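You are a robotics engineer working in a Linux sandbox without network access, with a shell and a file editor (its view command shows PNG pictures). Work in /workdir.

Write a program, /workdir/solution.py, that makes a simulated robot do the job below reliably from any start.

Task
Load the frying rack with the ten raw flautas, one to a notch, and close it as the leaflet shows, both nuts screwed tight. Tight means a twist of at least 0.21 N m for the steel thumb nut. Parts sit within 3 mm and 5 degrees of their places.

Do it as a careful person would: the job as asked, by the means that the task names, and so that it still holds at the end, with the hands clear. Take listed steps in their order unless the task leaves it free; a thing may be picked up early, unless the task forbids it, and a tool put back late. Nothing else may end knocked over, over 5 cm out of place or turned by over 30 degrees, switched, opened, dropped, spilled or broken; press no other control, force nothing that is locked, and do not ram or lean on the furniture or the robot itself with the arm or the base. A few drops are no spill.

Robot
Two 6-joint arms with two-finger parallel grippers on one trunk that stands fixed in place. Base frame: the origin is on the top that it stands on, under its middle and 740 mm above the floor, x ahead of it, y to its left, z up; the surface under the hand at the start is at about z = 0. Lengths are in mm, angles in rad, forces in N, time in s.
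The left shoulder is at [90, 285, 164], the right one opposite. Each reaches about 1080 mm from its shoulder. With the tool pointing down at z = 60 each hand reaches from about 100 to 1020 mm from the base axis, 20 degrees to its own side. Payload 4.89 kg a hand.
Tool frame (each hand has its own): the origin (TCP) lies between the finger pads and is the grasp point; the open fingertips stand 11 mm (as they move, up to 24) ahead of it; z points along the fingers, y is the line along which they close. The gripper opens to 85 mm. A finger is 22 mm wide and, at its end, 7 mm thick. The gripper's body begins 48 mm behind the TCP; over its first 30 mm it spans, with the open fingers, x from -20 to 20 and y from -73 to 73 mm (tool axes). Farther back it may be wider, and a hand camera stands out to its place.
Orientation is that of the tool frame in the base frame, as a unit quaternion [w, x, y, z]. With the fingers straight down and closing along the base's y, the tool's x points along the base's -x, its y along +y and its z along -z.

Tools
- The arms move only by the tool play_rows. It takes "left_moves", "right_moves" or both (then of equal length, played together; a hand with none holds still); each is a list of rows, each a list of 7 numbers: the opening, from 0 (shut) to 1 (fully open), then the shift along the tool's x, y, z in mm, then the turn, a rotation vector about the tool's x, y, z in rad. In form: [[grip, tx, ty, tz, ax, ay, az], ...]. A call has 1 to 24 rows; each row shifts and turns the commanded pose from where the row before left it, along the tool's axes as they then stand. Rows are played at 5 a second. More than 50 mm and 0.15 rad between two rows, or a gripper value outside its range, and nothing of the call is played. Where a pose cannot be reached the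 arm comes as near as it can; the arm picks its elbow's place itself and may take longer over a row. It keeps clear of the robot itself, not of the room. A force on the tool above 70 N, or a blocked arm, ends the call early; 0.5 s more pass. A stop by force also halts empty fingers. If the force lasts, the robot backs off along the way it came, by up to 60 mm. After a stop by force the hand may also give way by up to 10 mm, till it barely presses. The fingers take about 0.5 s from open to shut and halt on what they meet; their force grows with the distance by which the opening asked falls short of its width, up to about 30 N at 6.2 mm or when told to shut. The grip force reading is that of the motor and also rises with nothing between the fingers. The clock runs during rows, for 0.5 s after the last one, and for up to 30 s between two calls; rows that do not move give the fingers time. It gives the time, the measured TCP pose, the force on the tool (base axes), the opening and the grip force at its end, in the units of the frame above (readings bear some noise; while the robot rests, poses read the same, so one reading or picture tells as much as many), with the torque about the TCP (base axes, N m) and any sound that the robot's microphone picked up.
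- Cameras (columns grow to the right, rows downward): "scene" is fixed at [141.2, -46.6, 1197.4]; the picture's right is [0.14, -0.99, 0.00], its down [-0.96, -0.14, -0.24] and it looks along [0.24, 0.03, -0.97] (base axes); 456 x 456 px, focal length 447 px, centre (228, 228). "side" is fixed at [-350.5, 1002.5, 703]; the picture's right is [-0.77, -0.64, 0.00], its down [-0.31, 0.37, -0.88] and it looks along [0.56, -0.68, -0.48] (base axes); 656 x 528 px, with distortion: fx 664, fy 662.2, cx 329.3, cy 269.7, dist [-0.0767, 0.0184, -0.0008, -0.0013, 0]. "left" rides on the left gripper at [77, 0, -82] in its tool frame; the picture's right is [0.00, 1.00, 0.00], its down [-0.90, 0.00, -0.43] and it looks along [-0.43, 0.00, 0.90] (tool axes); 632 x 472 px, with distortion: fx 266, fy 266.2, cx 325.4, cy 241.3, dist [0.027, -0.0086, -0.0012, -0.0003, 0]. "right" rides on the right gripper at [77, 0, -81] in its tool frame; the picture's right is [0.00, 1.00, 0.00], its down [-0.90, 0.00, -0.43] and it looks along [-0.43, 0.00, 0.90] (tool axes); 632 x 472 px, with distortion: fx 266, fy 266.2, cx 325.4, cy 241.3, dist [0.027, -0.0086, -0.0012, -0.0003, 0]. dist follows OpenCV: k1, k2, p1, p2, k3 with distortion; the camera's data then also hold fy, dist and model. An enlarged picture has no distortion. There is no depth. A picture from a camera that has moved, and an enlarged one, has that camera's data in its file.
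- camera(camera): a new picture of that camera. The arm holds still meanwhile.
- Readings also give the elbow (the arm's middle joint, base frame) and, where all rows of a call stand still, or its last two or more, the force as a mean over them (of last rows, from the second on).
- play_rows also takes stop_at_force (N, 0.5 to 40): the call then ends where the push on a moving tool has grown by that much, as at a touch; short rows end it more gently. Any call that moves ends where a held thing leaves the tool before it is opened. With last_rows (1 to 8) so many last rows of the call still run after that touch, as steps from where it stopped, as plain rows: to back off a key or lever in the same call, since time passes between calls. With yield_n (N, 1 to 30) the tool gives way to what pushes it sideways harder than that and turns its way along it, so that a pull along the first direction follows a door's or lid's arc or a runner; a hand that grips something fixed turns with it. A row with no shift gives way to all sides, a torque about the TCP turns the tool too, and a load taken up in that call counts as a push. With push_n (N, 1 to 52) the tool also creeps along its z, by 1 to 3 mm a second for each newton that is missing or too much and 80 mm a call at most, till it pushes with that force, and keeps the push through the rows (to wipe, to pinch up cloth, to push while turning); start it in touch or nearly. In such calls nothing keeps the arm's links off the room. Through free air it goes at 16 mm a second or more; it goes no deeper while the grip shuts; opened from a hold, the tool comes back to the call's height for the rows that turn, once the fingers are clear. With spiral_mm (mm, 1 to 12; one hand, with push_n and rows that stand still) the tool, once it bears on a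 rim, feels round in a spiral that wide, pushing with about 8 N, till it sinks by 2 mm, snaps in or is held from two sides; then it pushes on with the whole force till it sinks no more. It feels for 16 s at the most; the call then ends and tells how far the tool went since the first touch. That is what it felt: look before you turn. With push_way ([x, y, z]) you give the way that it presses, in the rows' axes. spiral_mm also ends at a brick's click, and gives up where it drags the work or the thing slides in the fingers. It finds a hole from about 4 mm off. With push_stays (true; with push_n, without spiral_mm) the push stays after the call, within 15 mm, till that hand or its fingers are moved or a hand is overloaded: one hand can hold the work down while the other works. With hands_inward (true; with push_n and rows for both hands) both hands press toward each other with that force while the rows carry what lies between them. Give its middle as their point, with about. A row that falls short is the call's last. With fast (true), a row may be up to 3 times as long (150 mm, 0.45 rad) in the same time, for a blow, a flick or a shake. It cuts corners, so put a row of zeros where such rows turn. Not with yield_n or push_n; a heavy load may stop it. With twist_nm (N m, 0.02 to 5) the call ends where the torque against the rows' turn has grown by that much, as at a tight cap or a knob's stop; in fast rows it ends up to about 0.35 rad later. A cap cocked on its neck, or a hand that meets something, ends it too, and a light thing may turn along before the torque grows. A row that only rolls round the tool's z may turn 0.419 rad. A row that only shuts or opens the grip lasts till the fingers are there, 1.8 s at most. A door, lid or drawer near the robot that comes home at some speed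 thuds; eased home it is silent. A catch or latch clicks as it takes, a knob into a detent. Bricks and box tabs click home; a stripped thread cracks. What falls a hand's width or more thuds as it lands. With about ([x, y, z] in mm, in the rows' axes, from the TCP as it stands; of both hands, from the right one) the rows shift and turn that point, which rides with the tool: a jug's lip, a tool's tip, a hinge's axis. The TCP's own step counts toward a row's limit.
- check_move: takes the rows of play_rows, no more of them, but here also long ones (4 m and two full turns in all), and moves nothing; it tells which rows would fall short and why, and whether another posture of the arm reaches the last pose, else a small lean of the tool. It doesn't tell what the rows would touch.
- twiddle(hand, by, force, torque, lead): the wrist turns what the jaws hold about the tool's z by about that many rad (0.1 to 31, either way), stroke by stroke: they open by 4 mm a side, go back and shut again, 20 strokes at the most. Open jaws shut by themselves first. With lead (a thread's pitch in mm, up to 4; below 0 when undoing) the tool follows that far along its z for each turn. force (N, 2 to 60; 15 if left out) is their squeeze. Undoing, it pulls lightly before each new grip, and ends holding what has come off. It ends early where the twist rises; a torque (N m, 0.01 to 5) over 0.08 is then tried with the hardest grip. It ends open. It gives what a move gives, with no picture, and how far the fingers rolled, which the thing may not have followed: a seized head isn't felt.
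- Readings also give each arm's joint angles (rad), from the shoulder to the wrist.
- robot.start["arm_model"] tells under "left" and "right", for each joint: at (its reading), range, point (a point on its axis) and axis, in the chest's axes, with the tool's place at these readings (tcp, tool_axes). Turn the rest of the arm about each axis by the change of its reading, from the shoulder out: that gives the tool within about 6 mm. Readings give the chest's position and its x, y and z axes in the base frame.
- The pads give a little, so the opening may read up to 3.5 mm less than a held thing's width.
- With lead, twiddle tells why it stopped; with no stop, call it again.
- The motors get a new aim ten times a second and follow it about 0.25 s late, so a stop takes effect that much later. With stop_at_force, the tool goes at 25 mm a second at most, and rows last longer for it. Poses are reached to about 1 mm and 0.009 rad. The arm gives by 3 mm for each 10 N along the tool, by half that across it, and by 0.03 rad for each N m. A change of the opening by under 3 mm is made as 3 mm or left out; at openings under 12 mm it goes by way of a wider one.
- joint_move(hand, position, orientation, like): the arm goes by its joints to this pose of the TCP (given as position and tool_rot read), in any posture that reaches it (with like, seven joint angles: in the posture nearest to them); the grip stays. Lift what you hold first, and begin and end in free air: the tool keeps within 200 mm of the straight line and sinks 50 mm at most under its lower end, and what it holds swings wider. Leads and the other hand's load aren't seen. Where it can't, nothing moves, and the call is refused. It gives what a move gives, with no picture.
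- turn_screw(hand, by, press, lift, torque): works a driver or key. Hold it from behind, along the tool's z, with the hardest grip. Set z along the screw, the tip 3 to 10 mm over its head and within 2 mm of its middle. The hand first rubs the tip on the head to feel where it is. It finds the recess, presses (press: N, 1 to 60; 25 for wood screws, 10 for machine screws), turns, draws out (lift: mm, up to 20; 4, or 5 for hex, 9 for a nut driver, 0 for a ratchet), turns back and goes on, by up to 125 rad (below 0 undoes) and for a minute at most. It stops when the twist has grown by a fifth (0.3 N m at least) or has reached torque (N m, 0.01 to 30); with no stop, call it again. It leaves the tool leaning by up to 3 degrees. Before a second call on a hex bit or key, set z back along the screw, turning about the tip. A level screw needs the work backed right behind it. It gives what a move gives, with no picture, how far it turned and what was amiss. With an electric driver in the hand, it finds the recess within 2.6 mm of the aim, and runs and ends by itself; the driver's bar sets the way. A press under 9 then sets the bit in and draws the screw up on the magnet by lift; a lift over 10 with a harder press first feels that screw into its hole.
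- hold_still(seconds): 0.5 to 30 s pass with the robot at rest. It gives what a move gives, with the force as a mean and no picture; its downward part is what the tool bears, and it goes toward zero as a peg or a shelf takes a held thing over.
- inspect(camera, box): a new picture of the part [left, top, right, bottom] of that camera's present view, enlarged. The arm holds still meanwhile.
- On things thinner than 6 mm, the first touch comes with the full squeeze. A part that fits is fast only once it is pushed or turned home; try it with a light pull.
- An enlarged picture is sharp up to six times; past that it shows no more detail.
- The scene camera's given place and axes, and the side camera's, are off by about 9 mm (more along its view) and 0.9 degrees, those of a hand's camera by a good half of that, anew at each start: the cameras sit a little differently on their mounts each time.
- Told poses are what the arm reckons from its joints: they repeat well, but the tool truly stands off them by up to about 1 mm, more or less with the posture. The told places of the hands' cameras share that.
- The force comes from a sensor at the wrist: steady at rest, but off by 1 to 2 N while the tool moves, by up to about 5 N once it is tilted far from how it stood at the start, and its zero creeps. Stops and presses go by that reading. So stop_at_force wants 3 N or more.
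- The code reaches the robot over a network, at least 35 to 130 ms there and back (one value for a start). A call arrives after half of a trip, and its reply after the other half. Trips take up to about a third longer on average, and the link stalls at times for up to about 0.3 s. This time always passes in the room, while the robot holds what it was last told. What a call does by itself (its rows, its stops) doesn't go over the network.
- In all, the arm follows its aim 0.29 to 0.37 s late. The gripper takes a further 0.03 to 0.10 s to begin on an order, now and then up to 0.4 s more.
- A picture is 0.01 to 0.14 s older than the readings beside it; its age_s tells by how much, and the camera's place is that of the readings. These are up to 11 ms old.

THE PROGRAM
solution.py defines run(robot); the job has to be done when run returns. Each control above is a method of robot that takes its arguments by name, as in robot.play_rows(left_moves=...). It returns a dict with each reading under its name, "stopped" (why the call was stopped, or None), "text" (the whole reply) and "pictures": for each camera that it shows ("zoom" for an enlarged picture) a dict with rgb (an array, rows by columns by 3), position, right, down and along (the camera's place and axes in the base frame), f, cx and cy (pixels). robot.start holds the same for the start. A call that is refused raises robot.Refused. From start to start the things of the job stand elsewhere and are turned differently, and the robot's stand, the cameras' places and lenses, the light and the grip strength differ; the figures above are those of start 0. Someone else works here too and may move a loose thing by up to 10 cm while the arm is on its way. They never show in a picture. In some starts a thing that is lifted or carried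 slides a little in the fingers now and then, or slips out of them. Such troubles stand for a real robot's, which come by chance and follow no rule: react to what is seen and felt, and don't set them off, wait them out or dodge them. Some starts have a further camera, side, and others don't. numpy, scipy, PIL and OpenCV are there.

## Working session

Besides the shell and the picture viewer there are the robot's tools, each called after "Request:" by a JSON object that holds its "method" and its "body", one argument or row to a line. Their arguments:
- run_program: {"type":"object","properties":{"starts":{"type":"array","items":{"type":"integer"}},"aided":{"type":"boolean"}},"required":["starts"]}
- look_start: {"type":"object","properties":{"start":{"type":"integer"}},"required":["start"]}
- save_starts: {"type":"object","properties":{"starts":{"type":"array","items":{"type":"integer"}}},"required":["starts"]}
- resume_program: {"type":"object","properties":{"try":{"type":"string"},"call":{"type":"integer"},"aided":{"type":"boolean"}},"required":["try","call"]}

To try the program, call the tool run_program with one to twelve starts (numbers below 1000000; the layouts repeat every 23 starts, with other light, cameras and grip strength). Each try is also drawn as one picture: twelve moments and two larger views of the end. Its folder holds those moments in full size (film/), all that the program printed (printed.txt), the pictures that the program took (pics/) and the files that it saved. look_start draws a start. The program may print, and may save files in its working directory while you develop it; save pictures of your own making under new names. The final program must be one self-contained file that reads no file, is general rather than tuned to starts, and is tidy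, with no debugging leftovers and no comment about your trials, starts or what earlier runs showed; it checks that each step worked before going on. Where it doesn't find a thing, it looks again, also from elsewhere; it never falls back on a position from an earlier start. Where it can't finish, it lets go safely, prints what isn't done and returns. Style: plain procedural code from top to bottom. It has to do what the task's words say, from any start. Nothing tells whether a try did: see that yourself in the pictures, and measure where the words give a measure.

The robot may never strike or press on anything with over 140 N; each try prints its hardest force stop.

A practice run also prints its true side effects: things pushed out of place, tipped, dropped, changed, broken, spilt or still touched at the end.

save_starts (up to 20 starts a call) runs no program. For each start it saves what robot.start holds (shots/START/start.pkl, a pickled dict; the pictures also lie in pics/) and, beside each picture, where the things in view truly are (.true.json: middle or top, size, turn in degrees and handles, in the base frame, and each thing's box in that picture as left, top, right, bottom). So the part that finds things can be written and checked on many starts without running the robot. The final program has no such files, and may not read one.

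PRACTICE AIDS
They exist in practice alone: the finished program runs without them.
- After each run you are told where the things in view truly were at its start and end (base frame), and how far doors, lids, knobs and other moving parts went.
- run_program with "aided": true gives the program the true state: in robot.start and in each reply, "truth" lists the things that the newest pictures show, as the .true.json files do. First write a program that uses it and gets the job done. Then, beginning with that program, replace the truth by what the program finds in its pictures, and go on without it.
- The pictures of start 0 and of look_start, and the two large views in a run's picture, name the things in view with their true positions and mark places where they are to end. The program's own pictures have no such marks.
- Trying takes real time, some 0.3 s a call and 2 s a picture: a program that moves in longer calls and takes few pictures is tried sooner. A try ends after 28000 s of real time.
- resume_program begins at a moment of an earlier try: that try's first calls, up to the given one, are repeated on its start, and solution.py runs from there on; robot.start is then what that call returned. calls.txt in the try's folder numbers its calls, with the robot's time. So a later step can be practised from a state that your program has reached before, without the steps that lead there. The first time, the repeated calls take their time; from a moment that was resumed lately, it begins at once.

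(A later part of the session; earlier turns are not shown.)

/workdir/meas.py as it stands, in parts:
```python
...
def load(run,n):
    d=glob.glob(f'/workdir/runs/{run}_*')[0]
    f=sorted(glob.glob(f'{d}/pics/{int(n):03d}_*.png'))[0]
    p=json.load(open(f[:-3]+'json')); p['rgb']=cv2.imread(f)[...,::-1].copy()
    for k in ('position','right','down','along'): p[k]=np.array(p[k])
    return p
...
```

```bash
cd /workdir; ls; cat src/a_geo.py; cat /tmp/t_motion.py; cat truth.py mont.py meas.py; ls runs
```

```text
cal1.py
meas.py
mont.py
ortho.py
pics
runs
shots
solution.py
src
start0
truth.py
v
xlib.py
"""Loads the frying rack with ten flautas and closes it in the leaflet's order.

Lengths are in mm and angles in rad. A frame is a 4 x 4 matrix, in the base frame unless its name says otherwise.
"""
import itertools

import cv2
import numpy as np
from scipy import ndimage
from scipy.optimize import least_squares
from scipy.spatial import cKDTree
from scipy.spatial.transform import Rotation

S = {}  # all that is known about the robot and the things on the table


class GiveUp(Exception):
    """The job can't go on; the message tells why."""


# ---------------------------------------------------------------- frames

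def shift(x=0.0, y=0.0, z=0.0):
    T = np.eye(4)
    T[:3, 3] = x, y, z
    return T


def turn(x=0.0, y=0.0, z=0.0):
    T = np.eye(4)
    T[:3, :3] = Rotation.from_rotvec([x, y, z]).as_matrix()
    return T


def inverse(T):
    return np.linalg.inv(T)


def apply(T, points):
    return np.asarray(points, float) @ T[:3, :3].T + T[:3, 3]


def rotvec(T):
    return Rotation.from_matrix(T[:3, :3]).as_rotvec()


def heading(T):
    return np.arctan2(T[1, 0], T[0, 0])


def wrap(angle, period=2 * np.pi):
    return (angle + period / 2) % period - period / 2


def norm(v):
    return np.linalg.norm(v, axis=-1)


def unit(v):
    return v / np.maximum(norm(v), 1e-9)[..., None]


def flat(x, y, z, yaw=0.0):
    return shift(x, y, z) @ turn(z=yaw)


DOWN = turn(y=np.pi)


def pointing(position, yaw, pitch=0.0):
    """A tool frame with the fingers down. At yaw 0 the camera is on the robot's side; pitch raises the camera."""
    return flat(*position, yaw) @ DOWN @ turn(y=pitch)


def lean_and_yaw(T):
    """Splits a tool's orientation into a yaw and the lean (a rotation vector) that follows it."""
    axis = np.cross([0, 0, -1.0], T[:3, 2])
    lean = unit(axis) * np.arctan2(norm(axis), -T[2, 2])
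    return lean, heading(turn(*-lean) @ T @ DOWN)


# ---------------------------------------------------------------- the arms
UPPER_ARM, FOREARM, WRIST_SIDE, WRIST_OUT, WRIST_TO_TCP = 425.0, 392.2, 133.5, 100.0, 242.0
SIDE = {"right": 1.0, "left": -1.0}
CAMERA = shift(77, 0, -82) @ turn(y=-0.444) @ turn(z=np.pi / 2)

def posture(hand, T):
    s = SIDE[hand]
    mirror = np.array([1, s, 1])
    base = S["base"][hand]
    along, across = T[:3, 2] * mirror, T[:3, 1] * mirror * s
    wrist = (T[:3, 3] - base) * mirror - WRIST_TO_TCP * along
    radius = norm(wrist[:2])
    if radius < WRIST_SIDE + 25:
        return None
    swing = np.arctan2(wrist[1], wrist[0]) - np.arcsin(WRIST_SIDE / radius)
    out, side = np.array([np.cos(swing), np.sin(swing), 0]), np.array([-np.sin(swing), np.cos(swing), 0])
    axis = unit(np.cross(along, side))
    zero = unit(side - along * (side @ along))
    roll = np.arctan2(np.cross(zero, across) @ along, zero @ across)
    return swing, roll

def note(reply):
    if "left_position" in reply:
        S["reading"] = reply
    return reply

def tool(hand):
    w, x, y, z = S["reading"][hand + "_tool_rot"]
    return shift(*S["reading"][hand + "_position"]) @ turn(*Rotation.from_quat([x, y, z, w]).as_rotvec())

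def path(hand, start, end):
    base = S["base"][hand]
    (lean0, yaw0), (lean1, yaw1) = lean_and_yaw(start), lean_and_yaw(end)
    (swing0, roll0), (swing1, roll1) = posture(hand, start), posture(hand, end)
    about = SIDE[hand] * (swing1 - swing0 - roll1 + roll0)
    yaw1 = yaw0 + about + wrap(yaw1 - yaw0 - about)
    a, b = start[:3, 3] - base, end[:3, 3] - base
    first = np.array([norm(a[:2]), np.arctan2(a[1], a[0]), a[2], yaw0, *lean0])
    last = np.array([norm(b[:2]), np.arctan2(b[1], b[0]), b[2], yaw1, *lean1])
    d = last - first
    far = norm(np.array([d[0], d[1] * max(first[0], last[0]), d[2]]))
    n = int(np.ceil(max(far / 45, (abs(d[3]) + norm(d[4:])) / 0.145, 1)))
    frames = []
    for k in range(1, n + 1):
        r, angle, z, yaw, *lean = first + d * k / n
        frames.append(shift(*base + [r * np.cos(angle), r * np.sin(angle), z]) @ turn(*lean) @ turn(z=yaw) @ DOWN)
    return frames

def goto(hand, T, g=1.0):
    last = tool(hand); rows = []
    for F in path(hand, last, T):
        D = inverse(last) @ F; last = F
        rows.append([g, *map(float, D[:3, 3]), *map(float, rotvec(D))])
    rows += [[g, 0, 0, 0, 0, 0, 0]] * 2
    for i in range(0, len(rows), 24):
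        r = note(S["robot"].play_rows(**{hand + "_moves": rows[i:i + 24]}))
    e = inverse(T) @ tool(hand)
    print(hand, T[:3, 3].round(), e[:3, 3].round(1), rotvec(e).round(3), r["stopped"], r[hand + "_joint angles"], np.round(posture(hand, T), 3))

LOG = []
def shoot(hand, centre, width, tag):
    C = tool(hand) @ CAMERA
    x, y, z = apply(inverse(C), centre)
    half = np.array([1, 472 / 632]) * min(max(width / 2 * 266 / z, 53), 316)
    mid = np.clip(np.array([325.4 + 266 * x / z, 241.3 + 266 * y / z]), half, [632, 472] - half)
    p = S["robot"].inspect(camera=hand, box=[int(round(v)) for v in (*(mid - half), *(mid + half))])["pictures"]["zoom"]
    LOG.append(dict(tag=tag, hand=hand, tool=tool(hand), joints=S["reading"][hand + "_joint angles"], **p))

def above(hand, x, y, z, yaw=0.0, pitch=0.15):
    T = pointing([0, 0, 0], yaw, pitch)
    goto(hand, shift(*np.array([x, y, z]) - (T @ CAMERA)[:3, 3]) @ T)

def run(robot):
    import pickle
    S.update(robot=robot, reading=robot.start)
    S["base"] = {h: np.array(robot.start["arm_model"][h]["point"][0]) + robot.start["chest position"] for h in SIDE}
    goto("left", pointing([430, 480, 330], 0))
    above("right", 300, -80, 480)
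    shoot("right", [330, 20, 0], 640, "A0"); shoot("right", [200, -100, 0], 520, "A1"); shoot("right", [240, -300, 0], 520, "A2")
    above("right", 380, -330, 450)
    shoot("right", [400, -330, 0], 560, "T0")
    above("right", 270, -480, 450)
    shoot("right", [220, -480, 0], 520, "B0")
    above("left", 360, 330, 450)
    shoot("left", [360, 330, 0], 560, "F0")
    pickle.dump(LOG, open("log.pkl", "wb"))
import json,glob,sys
def things(i):
    seen={}
    for f in sorted(glob.glob(f'/workdir/shots/{i}/pics/*.true.json')):
        d=json.load(open(f))
        for t in d['things']:
            t.pop('box',None); seen[json.dumps(t)]=t
    return [seen[k] for k in sorted(seen)]
if __name__=='__main__':
    for i in sys.argv[1:]:
        print('START',i)
        for t in things(i): print(t)
import sys,cv2,numpy as np,glob
def mont(files,out,cols=2,size=None):
    ims=[]
    for f in files:
        im=cv2.imread(f)
        if size: im=cv2.resize(im,size,interpolation=cv2.INTER_AREA)
        cv2.putText(im,f.split('/')[-1][:-4],(4,16),0,0.55,(0,255,255),2); ims.append(im)
    H=max(i.shape[0] for i in ims);W=max(i.shape[1] for i in ims)
    rows=(len(ims)+cols-1)//cols
    o=np.zeros((rows*H,cols*W,3),np.uint8)
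    for k,i in enumerate(ims): o[k//cols*H:k//cols*H+i.shape[0],k%cols*W:k%cols*W+i.shape[1]]=i
    cv2.imwrite(out,o)
if __name__=='__main__':
    run=sys.argv[1]; out=sys.argv[2]; cols=int(sys.argv[3])
    d=glob.glob(f'/workdir/runs/{run}_*')[0]
    fs=[sorted(glob.glob(f'{d}/pics/{int(n):03d}_*.png'))[0] for n in sys.argv[4:]]
    mont(fs,f'/workdir/v/{out}.png',cols)
import json,cv2,glob,numpy as np
from scipy.spatial.transform import Rotation as Rot
from scipy.optimize import least_squares
def load(run,n):
    d=glob.glob(f'/workdir/runs/{run}_*')[0]
    f=sorted(glob.glob(f'{d}/pics/{int(n):03d}_*.png'))[0]
    p=json.load(open(f[:-3]+'json')); p['rgb']=cv2.imread(f)[...,::-1].copy()
    for k in ('position','right','down','along'): p[k]=np.array(p[k])
    return p
def axes(p,c=np.zeros(6)):
    R=np.stack([p['right'],p['down'],p['along']],1); R=Rot.from_matrix(R).as_matrix()
    return p['position']+R@c[:3], R@Rot.from_rotvec(c[3:]).as_matrix()
def proj(p,X,c=np.zeros(6)):
    C,R=axes(p,c); Y=(np.asarray(X,float)-C)@R
    return Y[...,:2]/Y[...,2:]*p['f']+[p['cx'],p['cy']]
def back(p,uv,z,c=np.zeros(6)):
    C,R=axes(p,c); uv=np.asarray(uv,float)
    d=np.concatenate([(uv-[p['cx'],p['cy']])/p['f'],np.ones(uv.shape[:-1]+(1,))],-1)@R.T
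    return C+d*((z-C[2])/d[...,2:])
def tri(obs,c):
    A=np.zeros((3,3));b=np.zeros(3);L=[]
    for p,uv in obs:
        C,R=axes(p,c); d=R@np.array([(uv[0]-p['cx'])/p['f'],(uv[1]-p['cy'])/p['f'],1]); d/=np.linalg.norm(d)
        M=np.eye(3)-np.outer(d,d);A+=M;b+=M@C;L.append((M,C))
    X=np.linalg.solve(A,b); return X,max(np.linalg.norm(M@(X-C)) for M,C in L)
003_start0
004_start0
005_start0
006_start0
007_start0
008_start100
008_start101
008_start102
008_start103
008_start92
008_start93
008_start94
008_start95
008_start96
008_start97
008_start98
008_start99
```

```bash
cd /workdir; cat cal1.py; cat xlib.py; ls runs/008_start92 runs/005_start0 runs/004_start0; ls shots/0 shots/0/pics
```

```text
from meas import *
import pickle
from scipy import ndimage as ndi
np.set_printoptions(precision=3,suppress=True,linewidth=150)
log=pickle.load(open('runs/005_start0/cal.pkl','rb'))
I,J=np.meshgrid(np.arange(-8,9),np.arange(-2,3)); I=I.ravel();J=J.ravel()
def world(x,y,a,px,py,z):
    return np.stack([x+np.cos(a)*I*px-np.sin(a)*J*py,y+np.sin(a)*I*px+np.cos(a)*J*py,0*I+z],1)
def blobs(p,rad):
    g=np.log(p['rgb'].astype(np.float32).mean(2)+8)
    s=rad/1.5
    L=cv2.GaussianBlur(g,(0,0),s*2)-cv2.GaussianBlur(g,(0,0),s)
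    pk=(L==ndi.maximum_filter(L,int(rad*2)|1))&(L>0.05)
    pk[:2]=pk[-2:]=0;pk[:,:2]=pk[:,-2:]=0
    v,u=np.nonzero(pk)
    du=0.5*(L[v,u-1]-L[v,u+1])/(L[v,u-1]-2*L[v,u]+L[v,u+1]); dv=0.5*(L[v-1,u]-L[v+1,u])/(L[v-1,u]-2*L[v,u]+L[v+1,u])
    return np.stack([u+du,v+dv],1)
from scipy.spatial import cKDTree
obs=[]
for h,r,p in log:
    d=np.linalg.norm(p['position']-[321,-19,4])
    B=blobs(p,2.3*p['f']/d); W=back(p,B,4)[:,:2]; T=cKDTree(W)
    best=(0,)
    for dx in np.arange(-14,14,1.):
        for dy in np.arange(-14,14,1.):
            X=world(321+dx,-19+dy,np.radians(122),11.7,14.2,4)[:,:2]
            s=np.exp(-T.query(X)[0]**2/4).sum()
            if s>best[0]: best=(s,X,dx,dy)
    dd,k=T.query(best[1]); ok=dd<3
    H,_=cv2.findHomography(np.stack([I,J],1)[ok].astype(float),B[k[ok]],cv2.RANSAC,1.0)
    P=cv2.perspectiveTransform(np.stack([I,J],1)[None].astype(float),H)[0]
    dd,k=cKDTree(B).query(P); ok=dd<0.8
    print(h,round(best[0]),best[2:],ok.sum(),dd[ok].mean().round(2))
    obs.append((h,p,ok,B[k]))
pickle.dump(obs,open('v/obs.pkl','wb'))
for hand in ('right','left'):
  for off in (0,):
    O=[o for o in obs if o[0]==hand]
    def res(x):
        X=world(*x[6:12]); return np.concatenate([(proj(p,X[ok],x[:6])-uv[ok]).ravel()*330/p['f'] for h,p,ok,uv in O])
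    s=least_squares(res,[0]*6+[321,-19,np.radians(122),11.7,14.2,4],x_scale=[1,1,1,.003,.003,.003,1,1,.003,.01,.01,1])
    print(hand,s.x[:3],np.degrees(s.x[3:6]),s.x[6:8],np.degrees(s.x[8]),s.x[9:],s.fun.std())
    X=world(*s.x[6:12])
    for h,p,ok,uv in O: 
        e=back(p,uv[ok],s.x[11],s.x[:6])-X[ok]; rel=X[ok]-X.mean(0)
        print('   ',e.mean(0),'yaw',np.degrees(np.sum(rel[:,0]*e[:,1]-rel[:,1]*e[:,0])/np.sum(rel**2)).round(3),'scale',(np.sum(rel*e)/np.sum(rel**2)).round(4))
    np.save(f'v/c_{hand}.npy',s.x)
import numpy as np, cv2, pickle, time
from scipy.spatial.transform import Rotation as Rot

S={}
def upd(r):
    S['r']=r
    return r
def pose(h):
    r=S['r']; q=r[h+'_tool_rot']
    return np.array(r[h+'_position'],float), Rot.from_quat([q[1],q[2],q[3],q[0]]).as_matrix()
def down(yaw,pitch=0):
    return Rot.from_euler('z',yaw).as_matrix()@np.diag([-1.,1,-1])@Rot.from_euler('y',pitch).as_matrix()
def move(robot,h,p,R,g=1.0,settle=1,**kw):
    p0,R0=pose(h); p=np.array(p,float)
    rv=Rot.from_matrix(R0.T@R).as_rotvec()
    n=int(max(1,np.ceil(np.linalg.norm(p-p0)/45),np.ceil(np.linalg.norm(rv)/0.14)))
    rows=[];Rc=R0
    for i in range(n):
        rows.append([g,*(Rc.T@(p-p0)/n),*(rv/n)]); Rc=Rc@Rot.from_rotvec(rv/n).as_matrix()
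    rows+=[[g,0,0,0,0,0,0]]*settle
    rows=[[float(x) for x in r] for r in rows]
    for i in range(0,len(rows),24):
        r=upd(robot.play_rows(**{h+'_moves':rows[i:i+24]},**kw))
    print('move',h,p.round(1),'->',r[h+'_position'],r['stopped'],r['t'],r[h+'_force'],r[h+'_width'],r[h+'_joint angles'])
    return r
def view(robot,h,target,dist,yaw=0,tilt=0,g=1.0):
    # target is seen 12 degrees above the picture's middle
    R=down(yaw,0.444+0.21-tilt)
    d=R@Rot.from_euler('y',-0.444+0.0).as_matrix()@np.array([0,0,1.])
    d=R@np.array([-np.sin(0.444-0.21),0,np.cos(0.444-0.21)])
    R=down(yaw,0.444-0.21-tilt)
    d=R@np.array([-np.sin(0.444-0.21),0,np.cos(0.444-0.21)])
    C=np.array(target,float)-d*dist
    return move(robot,h,C-R@np.array([77,0,-81.5]),R,g)
def proj(p,X):
    X=np.array(X,float)-p['position']
    return np.array([p['cx']+p['f']*X@p['right']/(X@p['along']),p['cy']+p['f']*X@p['down']/(X@p['along'])]), X@p['along']
def zoom(robot,h,pic,X,w):
    uv,z=proj(pic,X); hw=w/2*pic['f']/z; hh=hw*472/632
    box=[max(0,uv[0]-hw),max(0,uv[1]-hh),min(631,uv[0]+hw),min(471,uv[1]+hh)]
    try:
        return robot.inspect(camera=h,box=[int(b) for b in box])['pictures']['zoom']
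    except robot.Refused as e: print('refused',e)
def snap(robot,h):
    return robot.camera(camera=h)['pictures'][h]
runs/004_start0:
calls.txt
film
film.png
pics
printed.txt
solution.py

runs/005_start0:
cal.pkl
calls.txt
film
film.png
pics
printed.txt
solution.py

runs/008_start92:
calls.txt
film
film.png
log.pkl
pics
printed.txt
solution.py
shots/0:
pics
start.pkl

shots/0/pics:
000_left.json
000_left.png
000_left.true.json
000_right.json
000_right.png
000_right.true.json
000_scene.json
000_scene.png
000_scene.true.json
000_side.json
000_side.png
000_side.true.json
```

```bash
cd /workdir; cat > surv.py <<'E'
import pickle,sys,cv2,numpy as np,glob
def show(start,out,tags=None,cols=3):
    L=pickle.load(open(glob.glob(f'runs/*_start{start}/log.pkl')[-1],'rb'))
    ims=[]
    for p in L:
        if tags and p['tag'] not in tags: continue
        im=np.ascontiguousarray(p['rgb'][...,::-1]); cv2.putText(im,f"{start} {p['tag']}",(4,16),0,0.55,(0,255,255),2); ims.append(im)
    return ims
def tile(ims,cols,out):
    H=max(i.shape[0] for i in ims);W=max(i.shape[1] for i in ims)
    rows=(len(ims)+cols-1)//cols
    o=np.zeros((rows*H,cols*W,3),np.uint8)
    for k,i in enumerate(ims): o[k//cols*H:k//cols*H+i.shape[0],k%cols*W:k%cols*W+i.shape[1]]=i
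    cv2.imwrite(out,o)
if __name__=='__main__':
    tags=sys.argv[1].split(',') if sys.argv[1]!='all' else None
    ims=sum([show(s,None,tags) for s in sys.argv[3:]],[])
    tile(ims,int(sys.argv[2]),'v/s.png')
E
python surv.py all 3 92
```

```text
(no output)
```

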